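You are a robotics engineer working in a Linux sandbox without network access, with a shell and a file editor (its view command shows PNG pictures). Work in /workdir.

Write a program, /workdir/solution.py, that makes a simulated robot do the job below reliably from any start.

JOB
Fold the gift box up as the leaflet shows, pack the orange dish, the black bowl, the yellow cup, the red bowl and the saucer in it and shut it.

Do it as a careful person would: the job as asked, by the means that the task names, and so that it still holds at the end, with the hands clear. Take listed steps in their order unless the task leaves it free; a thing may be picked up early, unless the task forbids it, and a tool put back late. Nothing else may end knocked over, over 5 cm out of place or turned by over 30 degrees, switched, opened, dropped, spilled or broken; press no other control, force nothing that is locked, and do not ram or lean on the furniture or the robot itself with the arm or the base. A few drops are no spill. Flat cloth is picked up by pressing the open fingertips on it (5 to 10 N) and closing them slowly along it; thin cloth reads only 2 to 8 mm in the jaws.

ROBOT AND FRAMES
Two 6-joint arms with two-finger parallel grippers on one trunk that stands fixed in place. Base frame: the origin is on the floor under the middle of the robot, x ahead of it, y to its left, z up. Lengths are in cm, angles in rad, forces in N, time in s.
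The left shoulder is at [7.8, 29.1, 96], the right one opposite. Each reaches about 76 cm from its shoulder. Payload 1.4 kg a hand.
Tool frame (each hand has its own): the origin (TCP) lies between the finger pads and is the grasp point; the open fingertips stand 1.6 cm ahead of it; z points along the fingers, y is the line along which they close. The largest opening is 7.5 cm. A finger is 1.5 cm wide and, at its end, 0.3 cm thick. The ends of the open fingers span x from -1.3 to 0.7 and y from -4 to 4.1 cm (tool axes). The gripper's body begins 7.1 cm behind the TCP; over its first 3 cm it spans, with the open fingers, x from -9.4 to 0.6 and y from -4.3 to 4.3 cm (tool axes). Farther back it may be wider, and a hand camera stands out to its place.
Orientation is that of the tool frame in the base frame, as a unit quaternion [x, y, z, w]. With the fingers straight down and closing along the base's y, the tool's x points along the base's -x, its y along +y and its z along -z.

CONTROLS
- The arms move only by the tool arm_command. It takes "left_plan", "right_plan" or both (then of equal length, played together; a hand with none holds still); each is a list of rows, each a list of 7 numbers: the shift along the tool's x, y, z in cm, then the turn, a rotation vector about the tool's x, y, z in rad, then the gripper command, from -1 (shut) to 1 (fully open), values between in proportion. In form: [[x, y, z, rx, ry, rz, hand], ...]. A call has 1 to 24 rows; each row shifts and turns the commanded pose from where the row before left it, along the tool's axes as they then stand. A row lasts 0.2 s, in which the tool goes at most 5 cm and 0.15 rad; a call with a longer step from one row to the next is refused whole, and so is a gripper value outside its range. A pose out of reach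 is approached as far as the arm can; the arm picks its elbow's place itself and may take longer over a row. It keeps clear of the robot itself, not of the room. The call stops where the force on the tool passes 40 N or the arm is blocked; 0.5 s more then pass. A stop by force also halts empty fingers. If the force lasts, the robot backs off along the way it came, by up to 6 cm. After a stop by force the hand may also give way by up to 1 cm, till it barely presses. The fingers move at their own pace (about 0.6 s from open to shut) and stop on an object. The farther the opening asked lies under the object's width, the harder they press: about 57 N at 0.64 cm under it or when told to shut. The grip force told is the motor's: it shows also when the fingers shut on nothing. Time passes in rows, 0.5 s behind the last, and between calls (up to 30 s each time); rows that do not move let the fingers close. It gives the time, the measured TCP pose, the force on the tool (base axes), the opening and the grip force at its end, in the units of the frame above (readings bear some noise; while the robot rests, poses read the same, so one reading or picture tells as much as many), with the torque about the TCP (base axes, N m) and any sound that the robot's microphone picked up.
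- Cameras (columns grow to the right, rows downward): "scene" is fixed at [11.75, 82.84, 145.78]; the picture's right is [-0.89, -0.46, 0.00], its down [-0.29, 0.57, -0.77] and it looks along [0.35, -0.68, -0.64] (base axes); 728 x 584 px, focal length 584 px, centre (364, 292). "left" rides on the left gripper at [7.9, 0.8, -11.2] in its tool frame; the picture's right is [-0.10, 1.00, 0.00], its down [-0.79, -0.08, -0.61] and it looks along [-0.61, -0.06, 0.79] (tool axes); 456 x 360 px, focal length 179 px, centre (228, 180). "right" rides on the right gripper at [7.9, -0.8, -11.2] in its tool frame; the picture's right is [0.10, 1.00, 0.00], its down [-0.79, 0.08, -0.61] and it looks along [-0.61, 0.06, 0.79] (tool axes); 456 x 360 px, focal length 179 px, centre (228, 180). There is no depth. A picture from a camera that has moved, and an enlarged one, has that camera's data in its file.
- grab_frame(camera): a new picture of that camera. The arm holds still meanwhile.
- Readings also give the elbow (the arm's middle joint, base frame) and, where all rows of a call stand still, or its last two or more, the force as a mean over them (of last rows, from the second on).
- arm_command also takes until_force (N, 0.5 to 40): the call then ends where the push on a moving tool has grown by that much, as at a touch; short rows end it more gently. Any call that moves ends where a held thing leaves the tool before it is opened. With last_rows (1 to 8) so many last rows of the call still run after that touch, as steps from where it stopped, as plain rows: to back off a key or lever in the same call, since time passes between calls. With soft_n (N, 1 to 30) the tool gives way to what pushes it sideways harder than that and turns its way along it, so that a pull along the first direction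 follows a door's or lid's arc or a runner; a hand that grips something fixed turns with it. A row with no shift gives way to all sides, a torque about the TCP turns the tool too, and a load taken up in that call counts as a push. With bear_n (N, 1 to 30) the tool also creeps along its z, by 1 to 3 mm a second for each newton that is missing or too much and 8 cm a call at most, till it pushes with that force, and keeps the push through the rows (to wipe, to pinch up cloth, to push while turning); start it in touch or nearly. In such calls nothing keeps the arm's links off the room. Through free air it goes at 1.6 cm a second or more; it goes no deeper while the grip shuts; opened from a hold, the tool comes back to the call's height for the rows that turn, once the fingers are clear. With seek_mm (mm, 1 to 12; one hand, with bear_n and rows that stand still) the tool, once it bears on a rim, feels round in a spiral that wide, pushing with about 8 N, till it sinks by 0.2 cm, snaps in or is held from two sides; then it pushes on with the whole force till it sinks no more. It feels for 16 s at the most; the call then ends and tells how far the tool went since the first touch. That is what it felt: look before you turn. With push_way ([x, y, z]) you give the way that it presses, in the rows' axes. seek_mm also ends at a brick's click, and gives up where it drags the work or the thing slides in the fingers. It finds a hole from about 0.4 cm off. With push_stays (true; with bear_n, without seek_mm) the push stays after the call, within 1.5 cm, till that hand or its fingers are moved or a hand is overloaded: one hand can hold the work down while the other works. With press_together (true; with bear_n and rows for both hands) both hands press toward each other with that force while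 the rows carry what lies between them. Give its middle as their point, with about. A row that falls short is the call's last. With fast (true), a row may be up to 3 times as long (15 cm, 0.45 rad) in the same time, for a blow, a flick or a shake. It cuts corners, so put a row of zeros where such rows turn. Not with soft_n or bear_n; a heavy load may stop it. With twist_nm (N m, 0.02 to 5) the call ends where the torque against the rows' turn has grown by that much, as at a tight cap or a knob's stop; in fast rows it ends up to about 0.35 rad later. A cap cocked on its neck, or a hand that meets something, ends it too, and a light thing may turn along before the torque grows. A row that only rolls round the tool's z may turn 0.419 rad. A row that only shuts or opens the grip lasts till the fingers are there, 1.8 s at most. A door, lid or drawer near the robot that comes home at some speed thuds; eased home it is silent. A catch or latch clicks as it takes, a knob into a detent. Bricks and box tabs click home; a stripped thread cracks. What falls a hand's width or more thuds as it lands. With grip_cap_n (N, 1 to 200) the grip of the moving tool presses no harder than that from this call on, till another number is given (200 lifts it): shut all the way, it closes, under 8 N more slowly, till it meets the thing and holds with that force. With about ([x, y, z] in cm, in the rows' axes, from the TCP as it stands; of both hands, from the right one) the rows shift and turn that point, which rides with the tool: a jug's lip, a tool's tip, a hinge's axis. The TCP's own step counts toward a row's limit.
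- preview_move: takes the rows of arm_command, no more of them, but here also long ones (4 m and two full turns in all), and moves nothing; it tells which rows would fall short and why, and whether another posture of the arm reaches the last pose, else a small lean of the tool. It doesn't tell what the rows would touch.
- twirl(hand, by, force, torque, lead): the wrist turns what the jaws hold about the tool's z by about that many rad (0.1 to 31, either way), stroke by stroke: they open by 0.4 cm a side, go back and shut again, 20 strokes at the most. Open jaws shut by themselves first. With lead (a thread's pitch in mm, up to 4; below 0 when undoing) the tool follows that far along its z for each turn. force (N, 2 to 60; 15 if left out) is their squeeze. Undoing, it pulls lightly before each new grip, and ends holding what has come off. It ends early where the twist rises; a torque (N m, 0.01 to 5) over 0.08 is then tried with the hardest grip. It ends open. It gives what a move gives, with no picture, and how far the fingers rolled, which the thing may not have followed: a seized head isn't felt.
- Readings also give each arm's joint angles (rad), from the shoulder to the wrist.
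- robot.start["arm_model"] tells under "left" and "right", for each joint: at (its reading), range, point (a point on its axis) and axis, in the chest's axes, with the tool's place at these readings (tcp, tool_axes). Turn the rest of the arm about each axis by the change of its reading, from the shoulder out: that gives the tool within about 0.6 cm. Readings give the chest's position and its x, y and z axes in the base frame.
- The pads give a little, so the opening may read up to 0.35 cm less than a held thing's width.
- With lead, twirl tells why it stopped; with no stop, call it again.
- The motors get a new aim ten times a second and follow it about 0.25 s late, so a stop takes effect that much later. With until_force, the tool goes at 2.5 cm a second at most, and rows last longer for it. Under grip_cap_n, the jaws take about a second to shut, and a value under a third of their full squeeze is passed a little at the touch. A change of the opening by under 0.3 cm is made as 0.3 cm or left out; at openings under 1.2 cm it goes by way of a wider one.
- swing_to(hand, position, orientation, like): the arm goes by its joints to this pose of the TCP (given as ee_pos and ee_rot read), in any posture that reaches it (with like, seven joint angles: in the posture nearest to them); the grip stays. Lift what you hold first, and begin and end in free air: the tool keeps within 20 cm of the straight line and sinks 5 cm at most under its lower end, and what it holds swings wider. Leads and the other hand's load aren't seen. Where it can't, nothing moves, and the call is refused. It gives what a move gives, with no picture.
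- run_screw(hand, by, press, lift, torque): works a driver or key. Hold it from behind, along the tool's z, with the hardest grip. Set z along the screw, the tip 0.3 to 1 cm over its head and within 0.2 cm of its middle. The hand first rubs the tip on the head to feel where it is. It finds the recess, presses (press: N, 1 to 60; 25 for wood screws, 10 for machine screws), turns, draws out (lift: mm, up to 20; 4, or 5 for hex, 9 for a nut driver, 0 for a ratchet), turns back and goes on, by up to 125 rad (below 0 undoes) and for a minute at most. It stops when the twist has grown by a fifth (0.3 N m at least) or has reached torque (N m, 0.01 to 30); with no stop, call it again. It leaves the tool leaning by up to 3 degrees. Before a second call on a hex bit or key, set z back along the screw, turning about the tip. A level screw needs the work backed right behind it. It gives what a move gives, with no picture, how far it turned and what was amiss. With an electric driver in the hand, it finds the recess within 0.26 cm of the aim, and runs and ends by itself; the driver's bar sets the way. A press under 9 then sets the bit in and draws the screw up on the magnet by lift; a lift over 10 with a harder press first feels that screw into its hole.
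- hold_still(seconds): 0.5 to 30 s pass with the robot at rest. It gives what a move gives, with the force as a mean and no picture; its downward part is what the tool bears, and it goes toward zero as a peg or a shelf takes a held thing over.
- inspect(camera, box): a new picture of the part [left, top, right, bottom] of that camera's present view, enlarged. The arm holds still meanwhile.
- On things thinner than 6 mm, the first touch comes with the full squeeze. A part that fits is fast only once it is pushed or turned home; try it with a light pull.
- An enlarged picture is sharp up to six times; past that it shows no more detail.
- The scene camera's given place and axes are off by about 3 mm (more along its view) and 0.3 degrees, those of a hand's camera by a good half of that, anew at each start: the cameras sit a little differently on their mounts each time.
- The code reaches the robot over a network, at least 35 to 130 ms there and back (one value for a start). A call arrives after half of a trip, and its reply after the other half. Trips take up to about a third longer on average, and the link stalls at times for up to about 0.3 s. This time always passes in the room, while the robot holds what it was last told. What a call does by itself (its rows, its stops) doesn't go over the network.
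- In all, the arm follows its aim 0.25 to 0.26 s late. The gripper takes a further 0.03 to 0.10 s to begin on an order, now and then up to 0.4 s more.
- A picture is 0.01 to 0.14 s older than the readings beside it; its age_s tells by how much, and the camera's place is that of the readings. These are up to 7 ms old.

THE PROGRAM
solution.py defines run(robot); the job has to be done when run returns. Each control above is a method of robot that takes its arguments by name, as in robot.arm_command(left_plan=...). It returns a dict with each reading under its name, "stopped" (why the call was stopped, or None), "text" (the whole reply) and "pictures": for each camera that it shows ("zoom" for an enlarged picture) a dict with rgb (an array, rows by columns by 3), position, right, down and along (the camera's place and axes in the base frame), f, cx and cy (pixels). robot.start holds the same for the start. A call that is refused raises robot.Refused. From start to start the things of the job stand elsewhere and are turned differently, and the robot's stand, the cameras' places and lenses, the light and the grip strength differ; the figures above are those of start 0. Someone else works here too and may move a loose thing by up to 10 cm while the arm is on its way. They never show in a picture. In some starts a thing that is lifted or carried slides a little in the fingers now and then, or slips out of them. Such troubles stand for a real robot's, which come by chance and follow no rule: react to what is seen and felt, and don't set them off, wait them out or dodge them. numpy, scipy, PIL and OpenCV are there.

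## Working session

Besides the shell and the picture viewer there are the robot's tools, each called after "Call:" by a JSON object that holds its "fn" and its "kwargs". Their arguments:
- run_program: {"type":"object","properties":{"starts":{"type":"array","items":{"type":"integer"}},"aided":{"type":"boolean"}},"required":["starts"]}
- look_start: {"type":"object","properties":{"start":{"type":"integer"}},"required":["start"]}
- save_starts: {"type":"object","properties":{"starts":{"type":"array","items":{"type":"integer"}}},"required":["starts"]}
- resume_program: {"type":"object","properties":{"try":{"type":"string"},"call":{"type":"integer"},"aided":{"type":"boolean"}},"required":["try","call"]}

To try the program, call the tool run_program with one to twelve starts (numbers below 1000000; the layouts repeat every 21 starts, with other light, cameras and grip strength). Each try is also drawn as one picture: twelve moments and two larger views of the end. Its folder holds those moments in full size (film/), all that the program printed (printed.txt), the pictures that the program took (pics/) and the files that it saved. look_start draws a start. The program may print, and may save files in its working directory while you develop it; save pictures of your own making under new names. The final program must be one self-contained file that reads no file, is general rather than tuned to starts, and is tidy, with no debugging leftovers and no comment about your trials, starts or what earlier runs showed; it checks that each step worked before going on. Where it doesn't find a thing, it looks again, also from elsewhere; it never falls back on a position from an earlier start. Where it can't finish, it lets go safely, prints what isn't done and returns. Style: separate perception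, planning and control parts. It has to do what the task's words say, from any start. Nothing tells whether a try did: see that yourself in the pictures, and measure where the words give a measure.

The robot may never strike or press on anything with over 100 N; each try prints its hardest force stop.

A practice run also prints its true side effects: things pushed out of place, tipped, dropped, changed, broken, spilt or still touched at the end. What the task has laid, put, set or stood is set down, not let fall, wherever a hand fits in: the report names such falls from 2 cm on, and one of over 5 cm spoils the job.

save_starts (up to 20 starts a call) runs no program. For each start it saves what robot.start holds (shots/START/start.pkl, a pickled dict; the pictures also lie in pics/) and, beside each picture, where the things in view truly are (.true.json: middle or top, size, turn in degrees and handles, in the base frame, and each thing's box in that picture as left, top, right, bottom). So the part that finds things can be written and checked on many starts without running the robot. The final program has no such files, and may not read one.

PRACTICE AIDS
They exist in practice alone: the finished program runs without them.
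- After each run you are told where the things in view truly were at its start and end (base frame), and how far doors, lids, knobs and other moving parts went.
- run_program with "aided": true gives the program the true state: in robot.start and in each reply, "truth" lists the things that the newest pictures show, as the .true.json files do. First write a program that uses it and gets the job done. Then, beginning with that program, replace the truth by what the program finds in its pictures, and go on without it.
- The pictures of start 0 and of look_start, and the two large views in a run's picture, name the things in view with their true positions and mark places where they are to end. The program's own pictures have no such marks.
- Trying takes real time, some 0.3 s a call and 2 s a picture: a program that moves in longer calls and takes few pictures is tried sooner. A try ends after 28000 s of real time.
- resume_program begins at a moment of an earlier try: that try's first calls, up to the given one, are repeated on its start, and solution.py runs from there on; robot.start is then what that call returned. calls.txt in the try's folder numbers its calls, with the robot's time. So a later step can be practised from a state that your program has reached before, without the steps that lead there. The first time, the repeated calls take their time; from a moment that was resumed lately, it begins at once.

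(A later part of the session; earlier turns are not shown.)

View /workdir/tmp/m0.png

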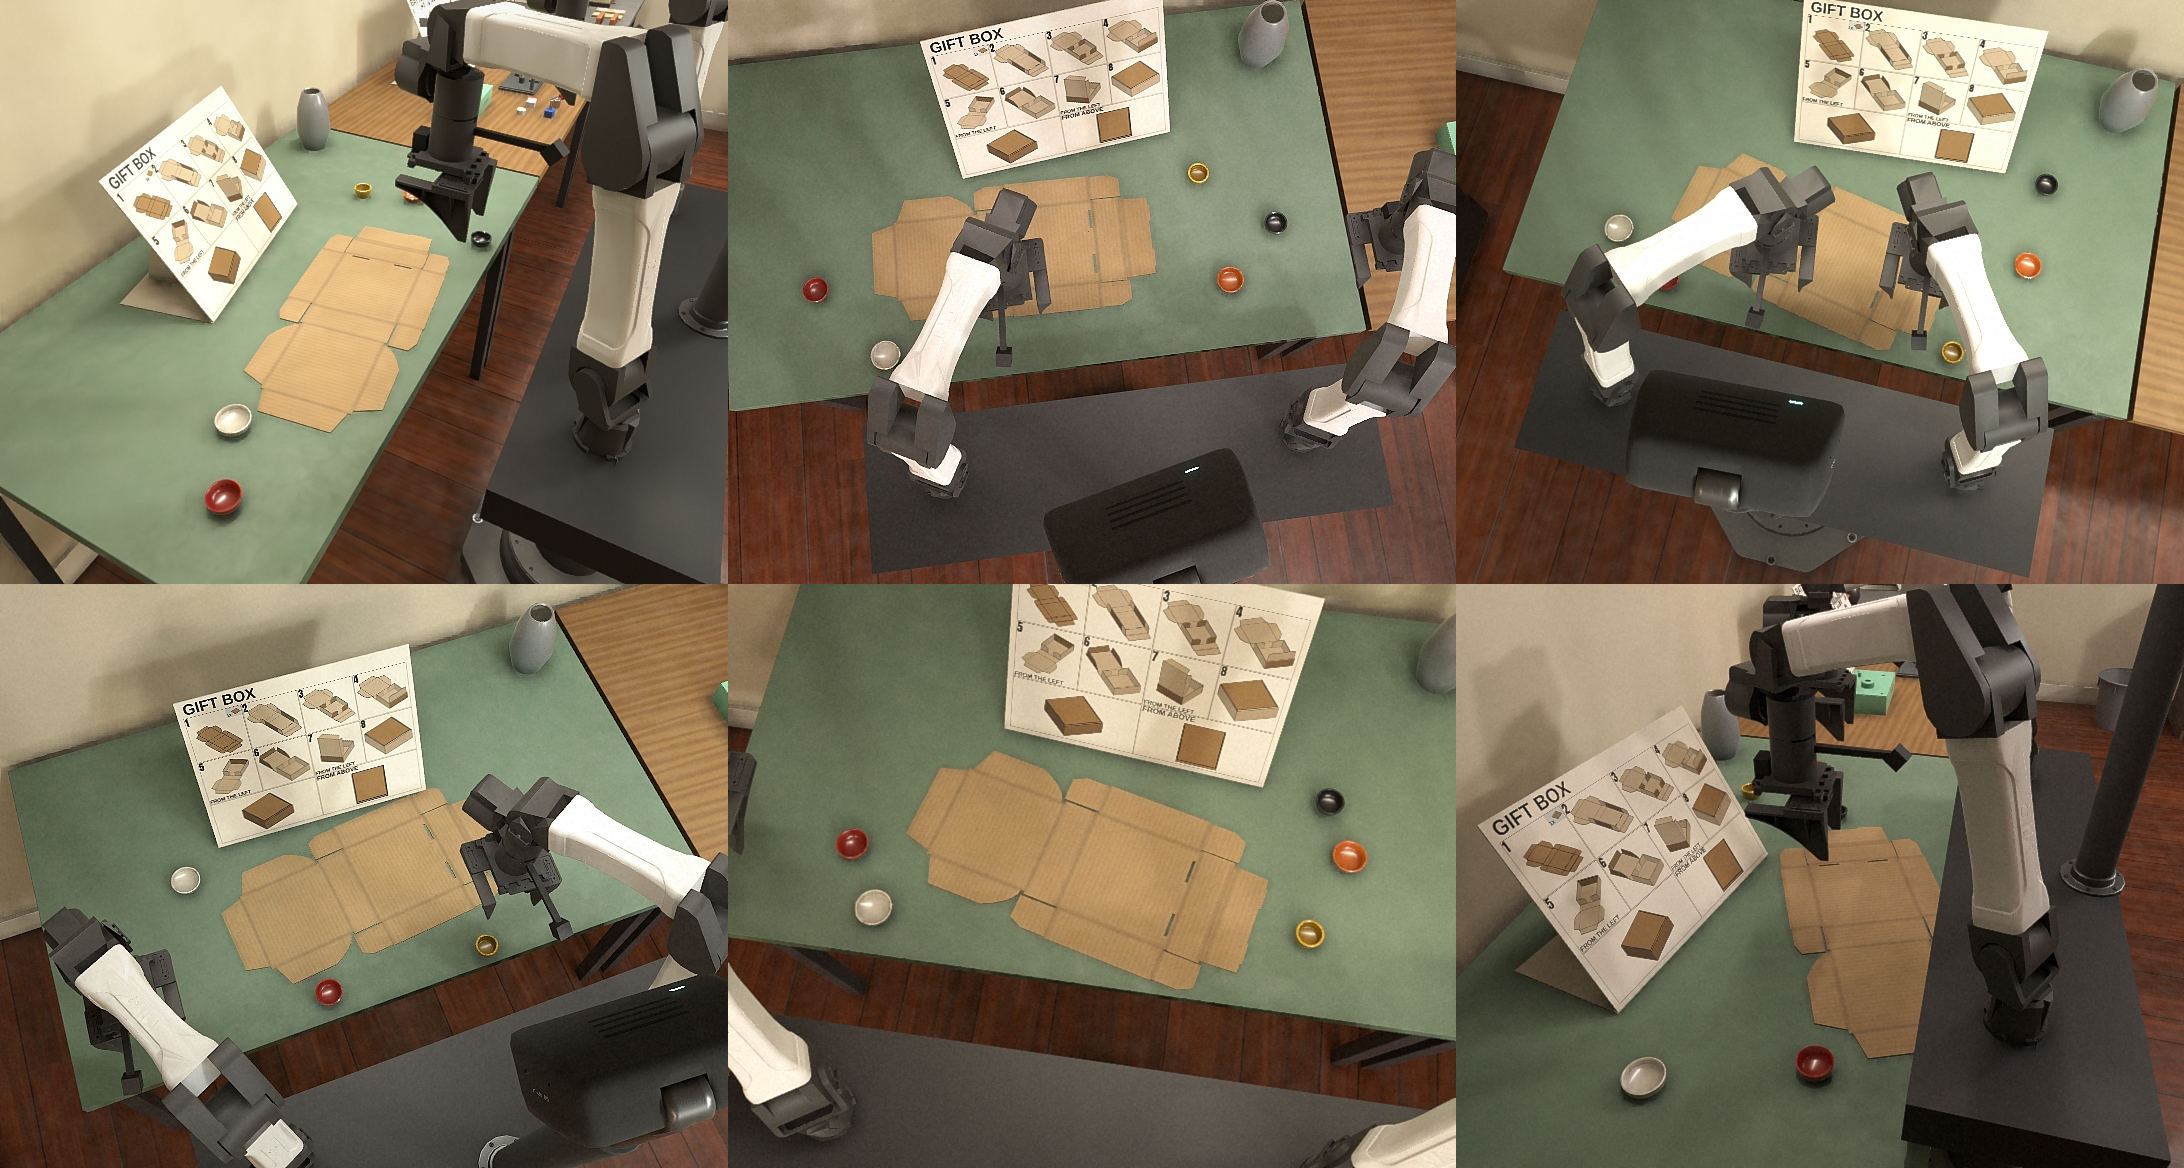

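Call:
{"fn": "run_program", "kwargs": {"starts": [0], "aided": true}}

```text
start 0: the program ran to its end; ended at 1 s after 9 calls; force stops 0; side effects: none; picture: runs/003_start0/film.png
truly, at the start (base frame, cm): gift box middle [51.2, 4.3, 74.1], turned 8.0 degrees; orange dish middle [56.5, -29.2, 74.9], turned -166.0 degrees; gift box inside top [51.2, 4.5, 74.3], turned 8.0 degrees; black bowl middle [36.7, -19.3, 75.0], turned -70.0 degrees; yellow cup middle [68.0, -25.7, 75.1], turned -158.0 degrees; red bowl middle [47.4, 53.7, 75.0], turned -51.0 degrees; saucer middle [54.1, 42.8, 74.8], turned 88.0 degrees; gift box left back ear middle [39.1, 13.9, 74.1], turned to 0.0 degrees (shut 90.0, open 0.0); gift box left lid wing middle [38.6, 25.0, 74.1], turned to 0.0 degrees (shut 90.0, open 0.0); gift box left side middle [40.6, 2.9, 74.1], turned to -0.0 degrees (shut 90.0, open 0.0); gift box back wall middle [49.7, 15.4, 74.1], turned to -0.0 degrees (shut 90.0, open 0.0); gift box lid middle [48.2, 26.0, 74.1], turned to 0.0 degrees (shut 90.0, open 0.0); gift box left front ear middle [42.1, -8.3, 74.1], turned to -0.0 degrees (shut 90.0, open 0.0); gift box lid flap middle [46.9, 36.2, 74.1], turned to 0.0 degrees (shut 90.0, open 0.0); gift box right back ear middle [60.3, 16.8, 74.1], turned to 0.0 degrees (shut 90.0, open 0.0); gift box right lid wing middle [57.8, 27.7, 74.1], turned to 0.0 degrees (shut 90.0, open 0.0)
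truly, at the end (base frame, cm): gift box middle [51.2, 4.3, 74.1], turned 8.0 degrees; orange dish middle [56.5, -29.2, 74.9], turned -166.0 degrees; gift box inside top [51.2, 4.5, 74.3], turned 8.0 degrees; black bowl middle [36.7, -19.3, 75.0], turned -70.0 degrees; yellow cup middle [68.0, -25.7, 75.1], turned -158.0 degrees; red bowl middle [47.4, 53.7, 75.0], turned -51.0 degrees; saucer middle [54.1, 42.8, 74.8], turned 88.0 degrees; gift box left back ear middle [39.1, 13.9, 74.1], turned to 0.0 degrees (shut 90.0, open 0.0); gift box left lid wing middle [38.6, 25.0, 74.1], turned to 0.0 degrees (shut 90.0, open 0.0); gift box left side middle [40.6, 2.9, 74.1], turned to -0.0 degrees (shut 90.0, open 0.0); gift box back wall middle [49.7, 15.4, 74.1], turned to -0.0 degrees (shut 90.0, open 0.0); gift box lid middle [48.2, 26.0, 74.1], turned to 0.0 degrees (shut 90.0, open 0.0); gift box left front ear middle [42.1, -8.3, 74.1], turned to -0.0 degrees (shut 90.0, open 0.0); gift box lid flap middle [46.9, 36.2, 74.1], turned to 0.0 degrees (shut 90.0, open 0.0); gift box right back ear middle [60.3, 16.8, 74.1], turned to 0.0 degrees (shut 90.0, open 0.0); gift box right lid wing middle [57.8, 27.7, 74.1], turned to 0.0 degrees (shut 90.0, open 0.0)
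truly, parts that move: gift box left back ear turns from 90 (shut) to 0 (open) degrees: 0 at the start, 0 to 0 on the way, 0 at the end; gift box left lid wing turns from 90 (shut) to 0 (open) degrees: 0 at the start, 0 to 0 on the way, 0 at the end; gift box left side turns from 90 (shut) to 0 (open) degrees: -0 at the start, -0 to -0 on the way, -0 at the end; gift box back wall turns from 90 (shut) to 0 (open) degrees: -0 at the start, -0 to -0 on the way, -0 at the end; gift box lid turns from 90 (shut) to 0 (open) degrees: 0 at the start, 0 to 0 on the way, 0 at the end; gift box left front ear turns from 90 (shut) to 0 (open) degrees: -0 at the start, -0 to -0 on the way, -0 at the end; gift box lid flap turns from 90 (shut) to 0 (open) degrees: 0 at the start, 0 to 0 on the way, 0 at the end; gift box right back ear turns from 90 (shut) to 0 (open) degrees: 0 at the start, 0 to 0 on the way, 0 at the end
56.5, -29.2, 74.9], 'size': [5.0, 5.0, 1.9], 'yaw': -166.0, 'tilt': 0, 'foot_top_z': [74.0, 75.9]}, {'name': 'gift box inside', 'top': [51.2, 4.5, 74.3], 'size': [13.6, 13.6], 'yaw': 8.0}, {'name': 'black bowl', 'centre': [36.7, -19.3, 75.0], 'size': [4.4, 4.4, 2.0], 'yaw': -70.0, 'tilt': 0, 'foot_top_z': [74.0, 76.0]}, {'name': 'yellow cup', 'centre': [68.0, -25.7, 75.1], 'size': [4.0, 4.0, 2.2], 'yaw': -158.0, 'tilt': 0, 'foot_top_z': [74.0, 76.2]}, {'name': 'red bowl', 'centre': [47.4, 53.7, 75.0], 'size': [4.8, 4.8, 2.0], 'yaw': -51.0, 'tilt': 0, 'foot_top_z': [74.0, 76.0]}, {'name': 'saucer', 'centre': [54.1, 42.8, 74.8], 'size': [5.4, 5.4, 1.6], 'yaw': 88.0, 'tilt': 0, 'foot_top_z': [74.0, 75.6]}, {'name': 'gift box left back ear', 'centre': [39.1, 13.9, 74.1], 'handles': [[39.8, 16.2, 74.1]], 'moves': 'turns', 'axis': [0.99, 0.13, 0.0], 'pivot': [39.4, 11.1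, 74.1], 'now': 0.0, 'shut_open': [90.0, 0.0]}, {'name': 'gift box left lid wing', 'centre': [38.6, 25.0, 74.1], 'handles': [[36.9, 26.0, 74.1]], 'moves': 'turns', 'axis': [-0.13, 0.99, 0.0], 'pivot': [40.6, 25.0, 74.1], 'now': 0.0, 'shut_open': [90.0, 0.0]}, {'name': 'gift box left side', 'centre': [40.6, 2.9, 74.1], 'moves': 'turns', 'axis': [-0.13, 0.99, 0.0], 'pivot': [43.1, 3.2, 74.1], 'now': -0.0, 'shut_open': [90.0, 0.0]}, {'name': 'gift box back wall', 'centre': [49.7, 15.4, 74.1], 'moves': 'turns', 'axis': [0.99, 0.13, 0.0], 'pivot': [50.0, 12.9, 74.1], 'now': -0.0, 'shut_open': [90.0, 0.0]}, {'name': 'gift box lid', 'centre': [48.2, 26.0, 74.1], 'moves': 'turns', 'axis': [0.99, 0.13, 0.0], 'pivot': [49.3, 17.9, 74.1], 'now': 0.0, 'shut_open': [90.0, 0.0]}, {'name': 'gift box left front ear', 'centre': [42.1, -8.3, 74.1], 'handles': [[43.4, -10.4, 74.1]], 'moves': 'turns', 'axis': [-0.99, -0.13, 0.0], 'pivot': [41.6, -5.4, 74.1], 'now': -0.0, 'shut_open': [90.0, 0.0]}, {'name': 'gift box lid flap', 'centre': [46.9, 36.2, 74.1], 'handles': [[46.7, 37.5, 74.1]], 'moves': 'turns', 'axis': [0.99, 0.13, 0.0], 'pivot': [47.1, 34.1, 74.1], 'now': 0.0, 'shut_open': [90.0, 0.0]}, {'name': 'gift box right back ear', 'centre': [60.3, 16.8, 74.1], 'handles': [[59.6, 18.9, 74.1]], 'moves': 'turns', 'axis': [0.99, 0.13, 0.0], 'pivot': [60.7, 14.0, 74.1], 'now': 0.0, 'shut_open': [90.0, 0.0]}, {'name': 'gift box right lid wing', 'centre': [57.8, 27.7, 74.1], 'handles': [[59.1, 29.0, 74.1]], 'moves': 'turns', 'axis': [0.13, -0.99, 0.0], 'pivot': [55.9, 27.1, 74.1], 'now': 0.0, 'shut_open': [90.0, 0.0]}]
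```

```bash
cd /workdir && cat > solution.py <<'E'
from PIL import Image
def run(robot):
    i=0
    for y0 in (15,60):
      for x0 in (195,255,315,370):
        b=[x0,y0+(10 if x0<300 else -5),x0+80,y0+64+(10 if x0<300 else -5)]
        r=robot.inspect(camera="scene", box=b)
        Image.fromarray(r['pictures']['zoom']['rgb']).save(f'leaf{i}.png'); i+=1
    r=robot.inspect(camera="scene", box=[185,0,450,185])
    Image.fromarray(r['pictures']['zoom']['rgb']).save(f'leafall.png')
    print(r['pictures']['zoom']['rgb'].shape,{k:v for k,v in r['pictures']['zoom'].items() if k!='rgb'})
E
ls runs/003_start0 runs/003_start0/*; cat runs/003_start0/printed.txt | head -12; cat runs/003_start0/calls.txt
```

```text
runs/003_start0/calls.txt
runs/003_start0/film.png
runs/003_start0/leaf.png
runs/003_start0/printed.txt
runs/003_start0/solution.py

runs/003_start0:
calls.txt
film
film.png
leaf.png
pics
printed.txt
solution.py

runs/003_start0/film:
00_0s.png
01_0s.png
02_0s.png
03_0s.png
04_0s.png
05_0s.png
06_1s.png
07_1s.png
08_1s.png
09_1s.png
10_1s.png
11_1s.png

runs/003_start0/pics:
000_left.json
000_left.png
000_right.json
000_right.png
000_scene.json
000_scene.png
001_zoom.json
001_zoom.png
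002_zoom.json
002_zoom.png
003_zoom.json
003_zoom.png
004_zoom.json
004_zoom.png
005_zoom.json
005_zoom.png
006_zoom.json
006_zoom.png
007_zoom.json
007_zoom.png
008_zoom.json
008_zoom.png
009_zoom.json
009_zoom.png
(584, 728, 3)
{'position': array([ 11.75,  82.84, 145.78]), 'right': array([-0.888 , -0.4598,  0.    ]), 'down': array([-0.2949,  0.5695, -0.7673]), 'along': array([ 0.3528, -0.6814, -0.6413]), 'f': 1392.6, 'cx': 754.9, 'cy': 505.3, 'age_s': 0.038}
(584, 728, 3)
(584, 728, 3)
(584, 728, 3)
(584, 728, 3)
(584, 728, 3)
(584, 728, 3)
(584, 728, 3)
(584, 728, 3)
[{'name': 'gift box', 'centre': [51.2, 4.3, 74.1], 'size': [16.3, 17.3, 0.3], 'yaw': 8.0, 'tilt': 0, 'foot_top_z': [74.0, 74.3]}, {'name': 'orange dish', 'centre': [56.5, -29.2, 74.9], 'size': [5.0, 5.0, 1.9], 'yaw': -166.0, 'tilt': 0, 'foot_top_z': [74.0, 75.9]}, {'name': 'gift box inside', 'top': [51.2, 4.5, 74.3], 'size': [13.6, 13.6], 'yaw': 8.0}, {'name': 'black bowl', 'centre': [36.7, -19.3, 75.0], 'size': [4.4, 4.4, 2.0], 'yaw': -70.0, 'tilt': 0, 'foot_top_z': [74.0, 76.0]}, {'name': 'yellow cup', 'centre': [68.0, -25.7, 75.1], 'size': [4.0, 4.0, 2.2], 'yaw': -158.0, 'tilt': 0, 'foot_top_z': [74.0, 76.2]}, {'name': 'red bowl', 'centre': [47.4, 53.7, 75.0], 'size': [4.8, 4.8, 2.0], 'yaw': -51.0, 'tilt': 0, 'foot_top_z': [74.0, 76.0]}, {'name': 'saucer', 'centre': [54.1, 42.8, 74.8], 'size': [5.4, 5.4, 1.6], 'yaw': 88.0, 'tilt': 0, 'foot_top_z': [74.0, 75.6]}, {'name': 'gift box left back ear', 'centre': [39.1, 13.9, 74.1], 'handles': [[39.8, 16.2, 74.1]], 'moves': 'turns', 'axis': [0.99, 0.13, 0.0], 'pivot': [39.4, 11.1, 74.1], 'now': 0.0, 'shut_open': [90.0, 0.0]}, {'name': 'gift box left lid wing', 'centre': [38.6, 25.0, 74.1], 'handles': [[36.9, 26.0, 74.1]], 'moves': 'turns', 'axis': [-0.13, 0.99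, 0.0], 'pivot': [40.6, 25.0, 74.1], 'now': 0.0, 'shut_open': [90.0, 0.0]}, {'name': 'gift box left side', 'centre': [40.6, 2.9, 74.1], 'moves': 'turns', 'axis': [-0.13, 0.99, 0.0], 'pivot': [43.1, 3.2, 74.1], 'now': -0.0, 'shut_open': [90.0, 0.0]}, {'name': 'gift box back wall', 'centre': [49.7, 15.4, 74.1], 'moves': 'turns', 'axis': [0.99, 0.13, 0.0], 'pivot': [50.0, 12.9, 74.1], 'now': -0.0, 'shut_open': [90.0, 0.0]}, {'name': 'gift box lid', 'centre': [48.2, 26.0, 74.1], 'moves': 'turns', 'axis': [0.99, 0.13, 0.0], 'pivot': [49.3, 17.9, 74.1], 'now': 0.0, 'shut_open': [90.0, 0.0]}, {'name': 'gift box left front ear', 'centre': [42.1, -8.3, 74.1], 'handles': [[43.4, -10.4, 74.1]], 'moves': 'turns', 'axis': [-0.99, -0.13, 0.0], 'pivot': [41.6, -5.4, 74.1], 'now': -0.0, 'shut_open': [90.0, 0.0]}, {'name': 'gift box lid flap', 'centre': [46.9, 36.2, 74.1], 'handles': [[46.7, 37.5, 74.1]], 'moves': 'turns', 'axis': [0.99, 0.13, 0.0], 'pivot': [47.1, 34.1, 74.1], 'now': 0.0, 'shut_open': [90.0, 0.0]}, {'name': 'gift box right back ear', 'centre': [60.3, 16.8, 74.1], 'handles': [[59.6, 18.9, 74.1]], 'moves': 'turns', 'axis': [0.99, 0.13, 0.0], 'pivot': [60.7, 14.0, 74.1], 'now': 0.0, 'shut_open': [90.0, 0.0]}, {'name': 'gift box right lid wing', 'centre': [57.8, 27.7, 74.1], 'handles': [[59.1, 29.0, 74.1]], 'moves': 'turns', 'axis': [0.13, -0.99, 0.0], 'pivot': [55.9, 27.1, 74.1], 'now': 0.0, 'shut_open': [90.0, 0.0]}]
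1 0.0 s inspect
2 0.3 s inspect
3 0.4 s inspect
4 0.4 s inspect
5 0.5 s inspect
6 0.5 s inspect
7 0.6 s inspect
8 0.6 s inspect
9 0.7 s inspect
```

Call:
{"fn": "run_program", "kwargs": {"starts": [1], "aided": true}}

```text
start 1: the program ran to its end; ended at 3 s after 9 calls; force stops 0; side effects: none; picture: runs/004_start1/film.png
truly, at the start (base frame, cm): gift box middle [46.9, 8.1, 74.1], turned -1.0 degrees; orange dish middle [35.5, -24.7, 74.9], turned -146.0 degrees; gift box inside top [46.9, 8.3, 74.3], turned -1.0 degrees; black bowl middle [45.4, -35.2, 75.0], turned -136.0 degrees; yellow cup middle [57.2, -22.0, 75.1], turned -6.0 degrees; red bowl middle [43.4, 53.2, 75.0], turned -4.0 degrees; saucer middle [29.4, 41.1, 74.8], turned 9.0 degrees; gift box left back ear middle [36.4, 19.5, 74.1], turned to 0.0 degrees (shut 90.0, open 0.0); gift box left side middle [36.2, 8.4, 74.1], turned to -0.0 degrees (shut 90.0, open 0.0); gift box left lid wing middle [37.7, 30.6, 74.1], turned to 0.0 degrees (shut 90.0, open 0.0); gift box back wall middle [47.1, 19.4, 74.1], turned to -0.0 degrees (shut 90.0, open 0.0); gift box left front ear middle [35.9, -2.9, 74.1], turned to -0.0 degrees (shut 90.0, open 0.0); gift box lid middle [47.4, 30.1, 74.1], turned to 0.0 degrees (shut 90.0, open 0.0); gift box front wall middle [46.6, -3.1, 74.1], turned to -0.0 degrees (shut 90.0, open 0.0); gift box wall top middle [46.6, -6.0, 74.1], turned to -0.0 degrees (shut 90.0, open 0.0); gift box right back ear middle [57.8, 19.1, 74.1], turned to 0.0 degrees (shut 90.0, open 0.0)
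truly, at the end (base frame, cm): gift box middle [46.9, 8.1, 74.1], turned -1.0 degrees; orange dish middle [35.5, -24.7, 74.9], turned -146.0 degrees; gift box inside top [46.9, 8.3, 74.3], turned -1.0 degrees; black bowl middle [45.4, -35.2, 75.0], turned -136.0 degrees; yellow cup middle [57.2, -22.0, 75.1], turned -6.0 degrees; red bowl middle [43.4, 53.2, 75.0], turned -4.0 degrees; saucer middle [29.4, 41.1, 74.8], turned 9.0 degrees; gift box left back ear middle [36.4, 19.5, 74.1], turned to 0.0 degrees (shut 90.0, open 0.0); gift box left side middle [36.2, 8.4, 74.1], turned to -0.0 degrees (shut 90.0, open 0.0); gift box left lid wing middle [37.7, 30.6, 74.1], turned to 0.0 degrees (shut 90.0, open 0.0); gift box back wall middle [47.1, 19.4, 74.1], turned to -0.0 degrees (shut 90.0, open 0.0); gift box left front ear middle [35.9, -2.9, 74.1], turned to -0.0 degrees (shut 90.0, open 0.0); gift box lid middle [47.4, 30.1, 74.1], turned to 0.0 degrees (shut 90.0, open 0.0); gift box front wall middle [46.6, -3.1, 74.1], turned to -0.0 degrees (shut 90.0, open 0.0); gift box wall top middle [46.6, -6.0, 74.1], turned to -0.0 degrees (shut 90.0, open 0.0); gift box right back ear middle [57.8, 19.1, 74.1], turned to 0.0 degrees (shut 90.0, open 0.0)
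truly, parts that move: gift box left back ear turns from 90 (shut) to 0 (open) degrees: 0 at the start, 0 to 0 on the way, 0 at the end; gift box left side turns from 90 (shut) to 0 (open) degrees: -0 at the start, -0 to -0 on the way, -0 at the end; gift box left lid wing turns from 90 (shut) to 0 (open) degrees: 0 at the start, 0 to 0 on the way, 0 at the end; gift box back wall turns from 90 (shut) to 0 (open) degrees: -0 at the start, -0 to -0 on the way, -0 at the end; gift box left front ear turns from 90 (shut) to 0 (open) degrees: -0 at the start, -0 to -0 on the way, -0 at the end; gift box lid turns from 90 (shut) to 0 (open) degrees: 0 at the start, 0 to 0 on the way, 0 at the end; gift box front wall turns from 90 (shut) to 0 (open) degrees: -0 at the start, -0 to -0 on the way, -0 at the end; gift box wall top turns from 90 (shut) to 0 (open) degrees: -0 at the start, -0 to -0 on the way, -0 at the end
(584, 728, 3) {'position': array([  5.17,   5.19, 220.89]), 'right': array([-0.1236, -0.9923,  0.    ]), 'down': array([-0.9698,  0.1208, -0.212 ]), 'along': array([ 0.2104, -0.0262, -0.9773]), 'f': 2163.3, 'cx': 491.7, 'cy': 802.2, 'age_s': 0.02}
```

```bash
cd /workdir && python3 -c "
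from PIL import Image
W=Image.new('RGB',(728*4//2*1,584*2//2))
for g in range(2):
    W=Image.new('RGB',(728*2,584*2))
    for k in range(4):
        W.paste(Image.open(f'runs/004_start1/leaf{g*4+k}.png'),((k%2)*728,(k//2)*584))
    W.save(f'tmp/leaf{g}.png')
"
```

```text
(no output)
```

View /workdir/runs/004_start1/leafall.png

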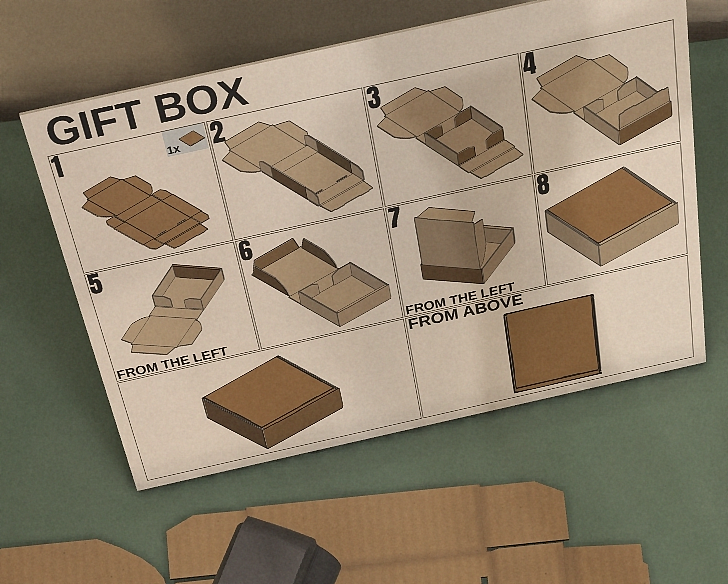

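View /workdir/tmp/leaf0.png

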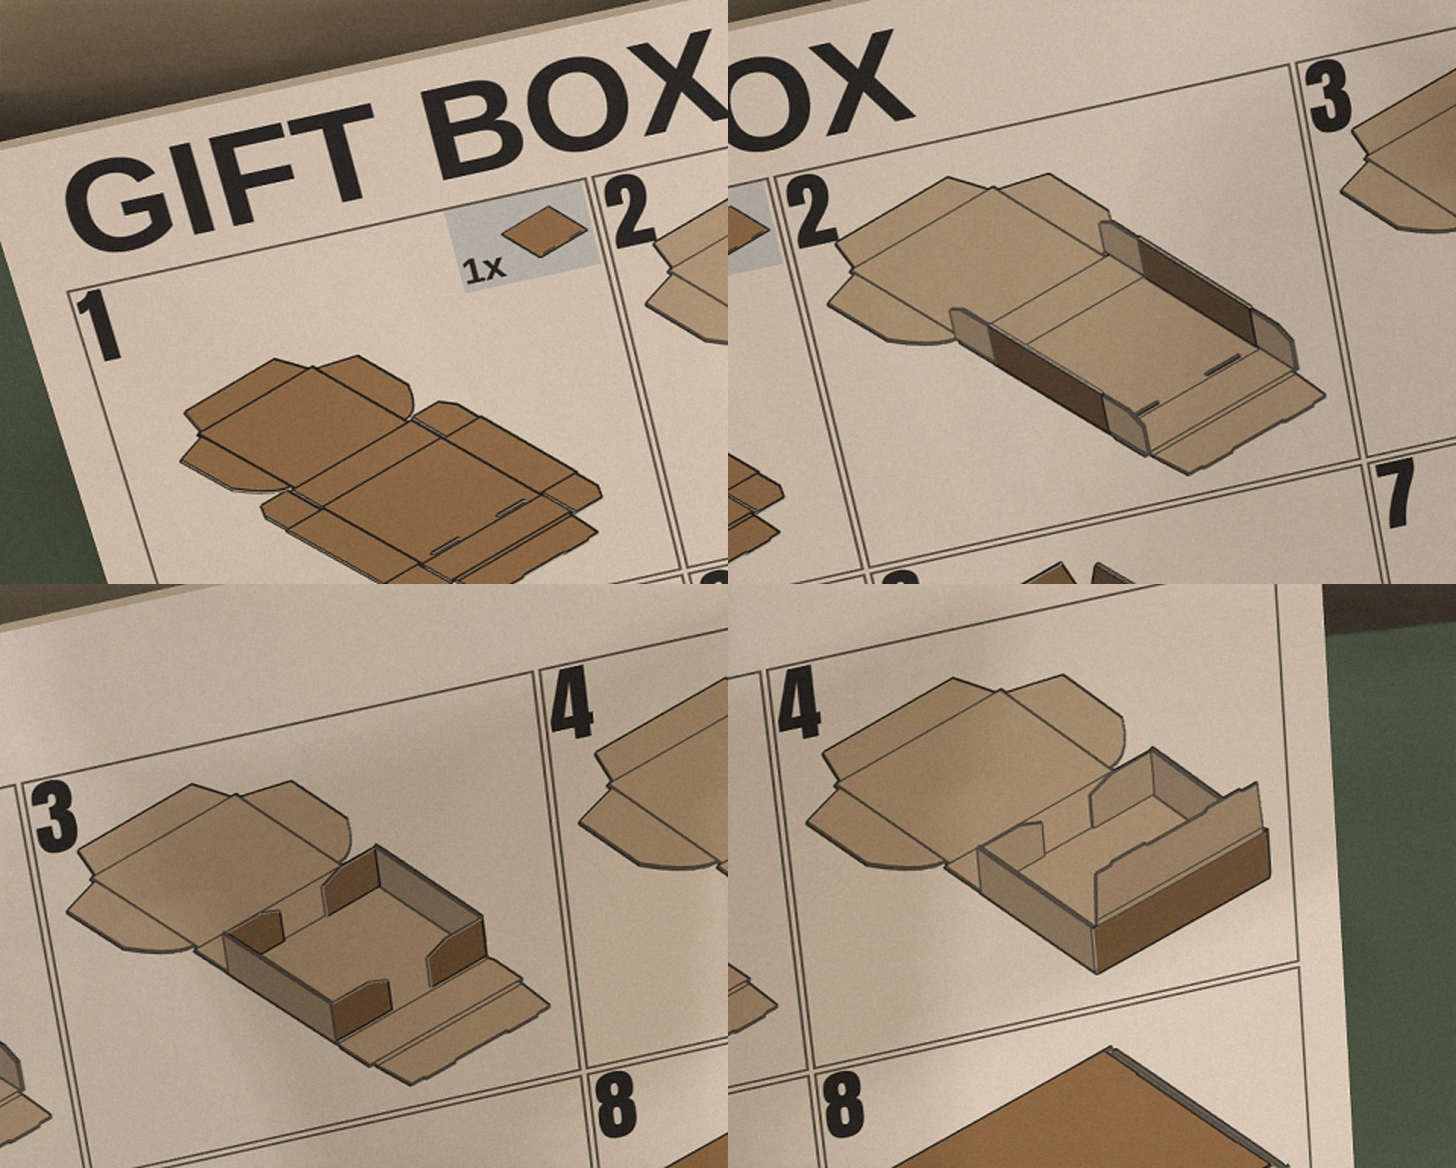

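View /workdir/tmp/leaf1.png

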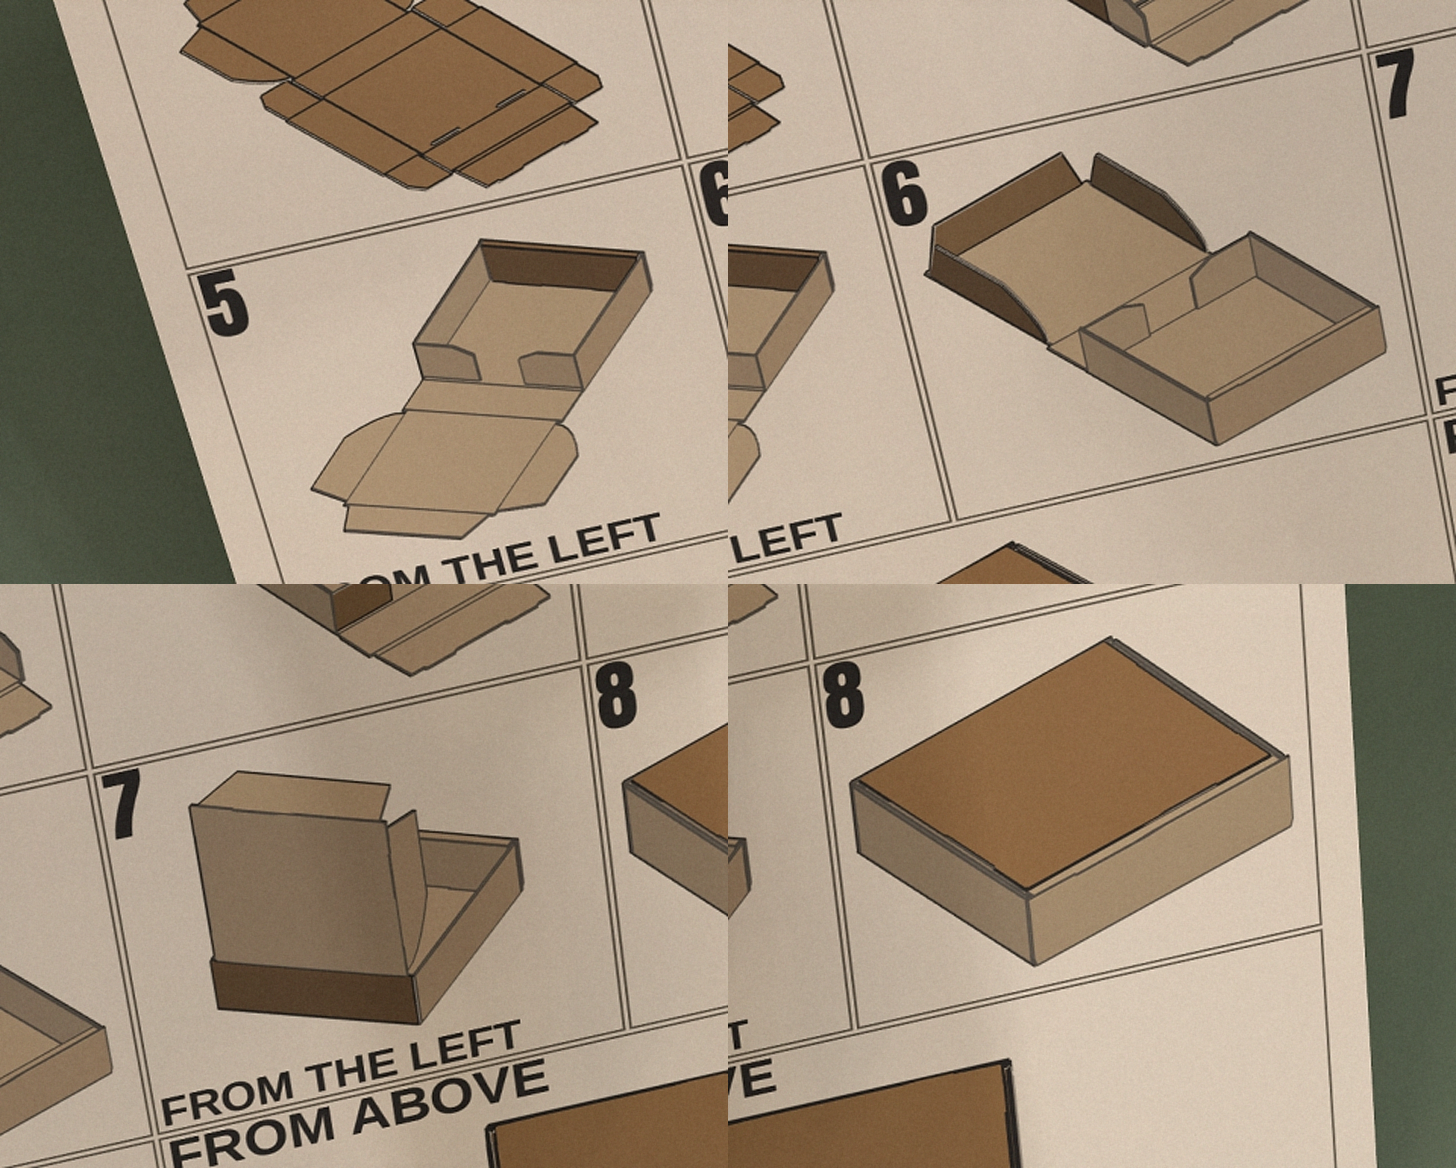

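```bash
cd /workdir && cat > tmp/geo.py <<'E'
import json,numpy as np,glob,collections,pickle
D=collections.defaultdict(lambda:collections.defaultdict(list))
other=collections.Counter()
for i in range(40):
    T={}
    for c in ('scene','left','right'):
        for x in json.load(open(f'shots/{i}/pics/000_{c}.true.json'))['things']: T[x['name']]=x
    b=T['gift box']; c=np.array(b['centre']); 
    ax=[x for n,x in T.items() if n in('gift box back wall','gift box lid')]
    if 'gift box lid flap' in T:
        v=np.array(T['gift box lid flap']['centre'])-c; a=np.arctan2(v[1],v[0])-np.pi/2
    else: a=np.radians(b['yaw'])
    R=np.array([[np.cos(a),np.sin(a),0],[-np.sin(a),np.cos(a),0],[0,0,1]])
    for n,x in T.items():
        other[n]+=1
        if n.startswith('gift box'):
            for k in ('centre','pivot','top'):
                if k in x: D[n][k].append(R@(np.array(x[k])-c))
            if 'handles' in x: D[n]['h'].append(R@(np.array(x['handles'][0])-c))
            if 'axis' in x: D[n]['axis'].append(R@np.array(x['axis']))
            if 'shut_open' in x: D[n]['so'].append(x['shut_open'])
for n,d in D.items():
    print(n,len(d.get('centre',[])),{k:np.round(np.mean(v,0),2).tolist() for k,v in d.items()})
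print(other)
for i in range(0,40):
    d=pickle.load(open(f'shots/{i}/start.pkl','rb'))
    s=d['pictures']['scene'] if 'pictures' in d else d['scene']
    print(i,s['position'],s['along'],s['f'],s['rgb'].shape,d['left_ee_pos'],d['right_ee_pos'],d['chest position'],d['arm_model']['left']['point'][0],(d['pictures']['left']['f']))
E
python3 tmp/geo.py; pip list 2>/dev/null; python3 -c "import mujoco"; which gcc g++ cc
```

```text
gift box 40 {'centre': [0.0, 0.0, 0.0]}
gift box inside 0 {'top': [-0.01, 0.16, 0.2]}
gift box left back ear 30 {'centre': [-10.72, 11.16, 0.0], 'pivot': [-10.79, 8.32, 0.0], 'h': [-9.68, 13.36, 0.0], 'axis': [1.0, 0.0, 0.0], 'so': [90.0, 0.0]}
gift box left lid wing 34 {'centre': [-9.68, 22.24, 0.0], 'pivot': [-7.7, 21.93, 0.0], 'h': [-11.21, 23.43, 0.0], 'axis': [-0.0, 1.0, 0.0], 'so': [90.0, 0.0]}
gift box left side 30 {'centre': [-10.71, -0.01, 0.0], 'pivot': [-8.15, -0.01, 0.0], 'axis': [-0.0, 1.0, 0.0], 'so': [90.0, 0.0]}
gift box back wall 31 {'centre': [-0.01, 11.23, 0.0], 'pivot': [0.0, 8.66, 0.0], 'axis': [1.0, 0.0, 0.0], 'so': [90.0, 0.0]}
gift box lid 30 {'centre': [-0.0, 21.92, 0.0], 'pivot': [-0.01, 13.74, 0.0], 'axis': [1.0, 0.0, 0.0], 'so': [90.0, 0.0]}
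gift box left front ear 34 {'centre': [-10.69, -11.27, 0.0], 'pivot': [-10.78, -8.34, 0.0], 'h': [-9.68, -13.54, 0.0], 'axis': [-1.0, -0.0, 0.0], 'so': [90.0, 0.0]}
gift box lid flap 24 {'centre': [0.0, 32.16, 0.0], 'pivot': [-0.01, 30.05, 0.0], 'h': [0.0, 33.55, 0.0], 'axis': [1.0, -0.0, 0.0], 'so': [90.0, 0.0]}
gift box right back ear 13 {'centre': [10.69, 11.15, 0.0], 'pivot': [10.77, 8.31, 0.0], 'h': [10.26, 13.34, 0.0], 'axis': [1.0, -0.0, 0.0], 'so': [90.0, 0.0]}
gift box right lid wing 14 {'centre': [9.67, 22.23, 0.0], 'pivot': [7.68, 21.92, 0.0], 'h': [11.18, 23.41, 0.0], 'axis': [0.0, -1.0, 0.0], 'so': [90.0, 0.0]}
gift box front wall 25 {'centre': [0.01, -11.24, 0.0], 'pivot': [-0.0, -8.67, 0.0], 'axis': [-1.0, -0.0, 0.0], 'so': [90.0, 0.0]}
gift box wall top 27 {'centre': [0.02, -14.12, 0.0], 'pivot': [0.01, -13.77, 0.0], 'axis': [-1.0, -0.0, 0.0], 'so': [90.0, 0.0]}
gift box inner wall 24 {'centre': [0.02, -16.97, 0.0], 'pivot': [0.01, -14.45, 0.0], 'h': [0.04, -18.68, 0.0], 'axis': [-1.0, -0.0, 0.0], 'so': [90.0, 0.0]}
gift box right front ear 8 {'centre': [10.73, -11.23, 0.0], 'pivot': [10.77, -8.28, 0.0], 'h': [10.3, -13.5, 0.0], 'axis': [-1.0, -0.0, 0.0], 'so': [90.0, 0.0]}
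gift box right side 6 {'centre': [10.71, -0.0, 0.0], 'pivot': [8.14, 0.03, 0.0], 'axis': [0.0, -1.0, 0.0], 'so': [90.0, 0.0]}
Counter({'gift box': 40, 'orange dish': 40, 'gift box inside': 40, 'yellow cup': 40, 'red bowl': 40, 'saucer': 40, 'black bowl': 39, 'gift box left lid wing': 34, 'gift box left front ear': 34, 'gift box back wall': 31, 'gift box left back ear': 30, 'gift box left side': 30, 'gift box lid': 30, 'gift box wall top': 27, 'gift box front wall': 25, 'gift box lid flap': 24, 'gift box inner wall': 24, 'gift box right lid wing': 14, 'gift box right back ear': 13, 'gift box right front ear': 8, 'gift box right side': 6, 'green wheel cover': 1})
0 [ 11.75  82.84 145.78] [ 0.3528 -0.6814 -0.6413] 584.2 (584, 728, 3) [29.8, 14.96, 102.25] [27.47, -44.53, 100.2] [0.0, 0.0, 95.99] [6.0, 30.0, -4.09] 179.0
1 [  5.17   5.19 220.89] [ 0.2104 -0.0262 -0.9773] 787.4 (584, 728, 3) [29.92, 14.73, 98.74] [27.67, -44.42, 98.98] [0.01, 0.0, 96.0] [6.0, 30.0, -4.09] 179.0
2 [ -4.08  -8.15 220.83] [ 0.2453  0.0594 -0.9676] 802.3 (584, 728, 3) [26.3, 6.68, 99.54] [29.43, -15.75, 98.19] [-0.01, 0.02, 95.99] [6.0, 30.0, -4.09] 179.0
3 [ -4.46  23.93 213.3 ] [ 0.3764 -0.1407 -0.9157] 802.3 (584, 728, 3) [28.08, 43.3, 100.21] [30.07, -14.46, 97.62] [0.0, -0.0, 96.02] [6.0, 30.0, -4.09] 179.0
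4 [  6.28  -2.17 184.27] [ 0.327   0.0467 -0.9439] 775.5 (584, 728, 3) [34.52, 50.31, 95.33] [31.01, -54.71, 95.32] [0.01, 0.01, 96.02] [6.0, 30.0, -4.09] 179.0
5 [ 15.53  80.86 140.7 ] [ 0.1963 -0.7783 -0.5964] 635.0 (584, 728, 3) [31.38, 11.28, 95.27] [37.22, -23.84, 95.18] [-0.0, 0.0, 96.01] [6.0, 30.0, -4.09] 179.0
6 [ 27.83 -39.95 178.61] [ 0.2242  0.2575 -0.9399] 573.8 (584, 728, 3) [27.57, -0.31, 98.55] [19.1, -52.42, 101.15] [-0.02, -0.0, 95.99] [6.0, 30.0, -4.09] 179.0
7 [  5.39  60.18 146.63] [ 0.5252 -0.5791 -0.6235] 703.7 (584, 728, 3) [26.65, 6.35, 98.64] [22.78, -49.94, 98.64] [-0.02, 0.01, 96.0] [6.0, 30.0, -4.09] 179.0
8 [ 25.74 -29.53 182.06] [ 0.1975  0.2485 -0.9483] 580.4 (584, 728, 3) [31.93, 53.93, 95.35] [26.79, -45.4, 99.21] [-0.01, 0.0, 96.01] [6.0, 30.0, -4.09] 179.0
9 [  1.86  81.89 139.35] [ 0.4168 -0.6979 -0.5824] 624.3 (584, 728, 3) [27.04, 5.67, 95.22] [35.24, -17.79, 95.2] [0.01, -0.01, 95.99] [6.0, 30.0, -4.09] 179.0
10 [ 13.86 -21.39 184.76] [ 0.2902  0.1293 -0.9482] 528.0 (584, 728, 3) [30.29, 38.18, 94.73] [18.98, -52.54, 102.25] [-0.0, -0.01, 95.99] [6.0, 30.0, -4.09] 179.0
11 [ 26.64 -68.23 165.92] [ 0.3099  0.5915 -0.7444] 667.8 (584, 728, 3) [28.49, 42.91, 95.14] [29.06, -56.51, 95.3] [-0.01, 0.0, 96.0] [6.0, 30.0, -4.09] 179.0
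12 [-22.6   71.11 192.51] [ 0.3969 -0.466  -0.7907] 802.3 (584, 728, 3) [36.15, 47.44, 95.39] [33.31, -21.1, 95.18] [0.0, 0.01, 95.99] [6.0, 30.0, -4.09] 179.0
13 [ 26.47  66.99 155.08] [ 0.2759 -0.6315 -0.7247] 584.4 (584, 728, 3) [26.39, 6.89, 97.46] [32.08, -22.94, 95.22] [0.02, 0.0, 96.0] [6.0, 30.0, -4.09] 179.0
14 [ -7.28 -76.29 142.62] [ 0.4551  0.6207 -0.6385] 669.5 (584, 728, 3) [27.53, 1.2, 95.28] [29.23, -26.52, 97.57] [-0.0, 0.02, 96.0] [6.0, 30.0, -4.09] 179.0
15 [ 23.55  -3.42 186.15] [ 0.2466 -0.0554 -0.9675] 543.5 (584, 728, 3) [31.3, 11.57, 95.26] [30.36, -55.28, 95.28] [-0.01, -0.0, 96.01] [6.0, 30.0, -4.09] 179.0
16 [ 15.72 -39.22 208.36] [ 0.235   0.2205 -0.9466] 787.8 (584, 728, 3) [27.23, 0.39, 97.7] [27.85, -27.35, 102.25] [-0.0, -0.02, 96.01] [6.0, 30.0, -4.09] 179.0
17 [  7.87 -20.65 183.07] [ 0.3167  0.1655 -0.934 ] 640.0 (584, 728, 3) [36.38, 47.19, 95.25] [28.38, -56.82, 95.39] [0.02, -0.0, 96.0] [6.0, 30.0, -4.09] 179.0
18 [  5.72 -97.18 164.39] [ 0.3367  0.6986 -0.6313] 802.3 (584, 728, 3) [35.4, 18.66, 95.43] [31.03, -12.12, 95.21] [-0.01, 0.02, 96.0] [6.0, 30.0, -4.09] 179.0
19 [  2.09  28.64 213.5 ] [ 0.3441 -0.2039 -0.9165] 802.3 (584, 728, 3) [27.3, 44.24, 99.03] [28.86, -16.81, 98.72] [-0.0, 0.01, 96.01] [6.0, 30.0, -4.09] 179.0
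20 [ 29.79  56.04 155.89] [ 0.2043 -0.6192 -0.7582] 530.4 (584, 728, 3) [26.67, 5.43, 95.24] [31.64, -23.63, 95.2] [0.0, -0.0, 96.0] [6.0, 30.0, -4.09] 179.0
21 [ 40.42 -63.52 164.56] [ 0.1181  0.6458 -0.7543] 642.8 (584, 728, 3) [24.62, 47.98, 97.52] [27.6, -44.78, 100.02] [0.01, 0.02, 96.0] [6.0, 30.0, -4.09] 179.0
22 [ 21.16 -12.09 186.67] [ 0.1306  0.0862 -0.9877] 624.8 (584, 728, 3) [29.15, 16.92, 101.17] [27.71, -44.43, 97.73] [-0.0, -0.0, 96.02] [6.0, 30.0, -4.09] 179.0
23 [ 16.93 -34.13 183.22] [ 0.2733  0.2348 -0.9328] 482.8 (584, 728, 3) [26.72, 5.31, 95.28] [30.18, -55.51, 95.33] [-0.01, 0.01, 95.98] [6.0, 30.0, -4.09] 179.0
24 [  2.42  -9.24 181.65] [ 0.3559  0.0534 -0.933 ] 662.4 (584, 728, 3) [31.9, 9.6, 95.3] [23.46, -48.43, 101.21] [-0.02, -0.01, 96.02] [6.0, 30.0, -4.09] 179.0
25 [ 14.28 -28.34 182.92] [ 0.2554  0.2141 -0.9428] 701.6 (584, 728, 3) [31.27, 12.48, 95.21] [31.01, -54.71, 95.32] [-0.0, -0.01, 96.0] [6.0, 30.0, -4.09] 179.0
26 [ 12.1   24.68 182.88] [ 0.312  -0.1649 -0.9357] 631.8 (584, 728, 3) [31.86, 9.76, 95.3] [34.82, -18.64, 95.2] [-0.0, 0.0, 96.03] [6.0, 30.0, -4.09] 179.0
27 [ 33.82 -91.37 145.71] [ 0.1593  0.7575 -0.6332] 610.1 (584, 728, 3) [27.59, -0.99, 95.37] [23.11, -60.78, 95.36] [0.01, -0.02, 95.98] [6.0, 30.0, -4.09] 179.0
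28 [ 15.36  10.5  180.07] [ 0.3823 -0.0631 -0.9219] 619.9 (584, 728, 3) [36.36, 46.97, 95.25] [33.07, -21.6, 95.21] [-0.01, -0.0, 96.01] [6.0, 30.0, -4.09] 179.0
29 [ -9.87 -12.8  216.29] [ 0.35    0.1062 -0.9307] 802.3 (584, 728, 3) [31.17, 11.69, 100.07] [35.61, -17.18, 95.26] [0.0, -0.01, 96.01] [6.0, 30.0, -4.09] 179.0
30 [  9.01 -73.99 137.78] [ 0.3806  0.6807 -0.626 ] 774.4 (584, 728, 3) [35.37, 49.36, 95.37] [35.4, -17.48, 95.21] [-0.0, -0.0, 95.99] [6.0, 30.0, -4.09] 179.0
31 [ 11.54  17.23 181.37] [ 0.3789 -0.204  -0.9027] 687.1 (584, 728, 3) [30.37, 38.23, 94.72] [30.03, -25.76, 101.11] [0.0, -0.01, 95.99] [6.0, 30.0, -4.09] 179.0
32 [  9.26  39.41 166.49] [ 0.4246 -0.3603 -0.8306] 523.5 (584, 728, 3) [28.41, 42.83, 95.17] [32.16, -22.87, 98.67] [-0.01, 0.01, 96.0] [6.0, 30.0, -4.09] 179.0
33 [  8.91 -18.99 186.35] [ 0.2216  0.0702 -0.9726] 530.1 (584, 728, 3) [36.34, 47.1, 95.4] [28.51, -56.86, 95.28] [-0.0, -0.01, 96.01] [6.0, 30.0, -4.09] 179.0
34 [  4.37  13.26 211.55] [ 0.3736 -0.0482 -0.9263] 802.3 (584, 728, 3) [31.57, 10.56, 95.25] [35.85, -16.53, 95.28] [-0.0, -0.01, 96.01] [6.0, 30.0, -4.09] 179.0
35 [ 16.58   8.07 182.73] [ 0.2899 -0.1744 -0.941 ] 707.5 (584, 728, 3) [27.53, 0.67, 95.3] [34.76, -30.42, 95.19] [-0.01, -0.02, 95.99] [6.0, 30.0, -4.09] 179.0
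36 [  7.54   8.34 182.78] [ 0.3649 -0.1572 -0.9177] 581.3 (584, 728, 3) [34.95, 49.69, 95.3] [24.41, -48.29, 99.32] [0.0, -0.02, 96.03] [6.0, 30.0, -4.09] 179.0
37 [ 10.27 -13.15 210.69] [ 0.2595  0.0314 -0.9652] 802.3 (584, 728, 3) [27.49, 2.39, 95.3] [32.78, -28.57, 98.04] [-0.01, -0.0, 96.0] [6.0, 30.0, -4.09] 179.0
38 [ 25.09 -35.15 183.82] [ 0.1802  0.2629 -0.9479] 603.0 (584, 728, 3) [26.11, 7.66, 101.7] [28.4, -56.82, 95.37] [-0.01, 0.02, 96.01] [6.0, 30.0, -4.09] 179.0
39 [  1.71 -10.61 214.56] [ 0.3396  0.0943 -0.9358] 802.3 (584, 728, 3) [28.86, 16.82, 99.0] [26.76, -45.7, 98.63] [0.01, 0.01, 96.02] [6.0, 30.0, -4.09] 179.0which: no gcc in (/usr/local/sbin:/usr/local/bin:/usr/sbin:/usr/bin:/sbin:/bin)
which: no g++ in (/usr/local/sbin:/usr/local/bin:/usr/sbin:/usr/bin:/sbin:/bin)
which: no cc in (/usr/local/sbin:/usr/local/bin:/usr/sbin:/usr/bin:/sbin:/bin)
```

```bash
cd /workdir && python3 - <<'E'
import importlib
for m in ('numpy','scipy','cv2','PIL','mujoco','matplotlib','numba','sklearn','skimage'):
    try:
        x=importlib.import_module(m); print(m,getattr(x,'__version__','?'))
    except Exception as e: print(m,'NO',e)
E
```

```text
numpy 2.3.5
scipy 1.16.1
cv2 4.12.0
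PIL 12.3.0
mujoco 3.10.0
matplotlib NO No module named 'matplotlib'
numba NO No module named 'numba'
sklearn NO No module named 'sklearn'
skimage NO No module named 'skimage'
```

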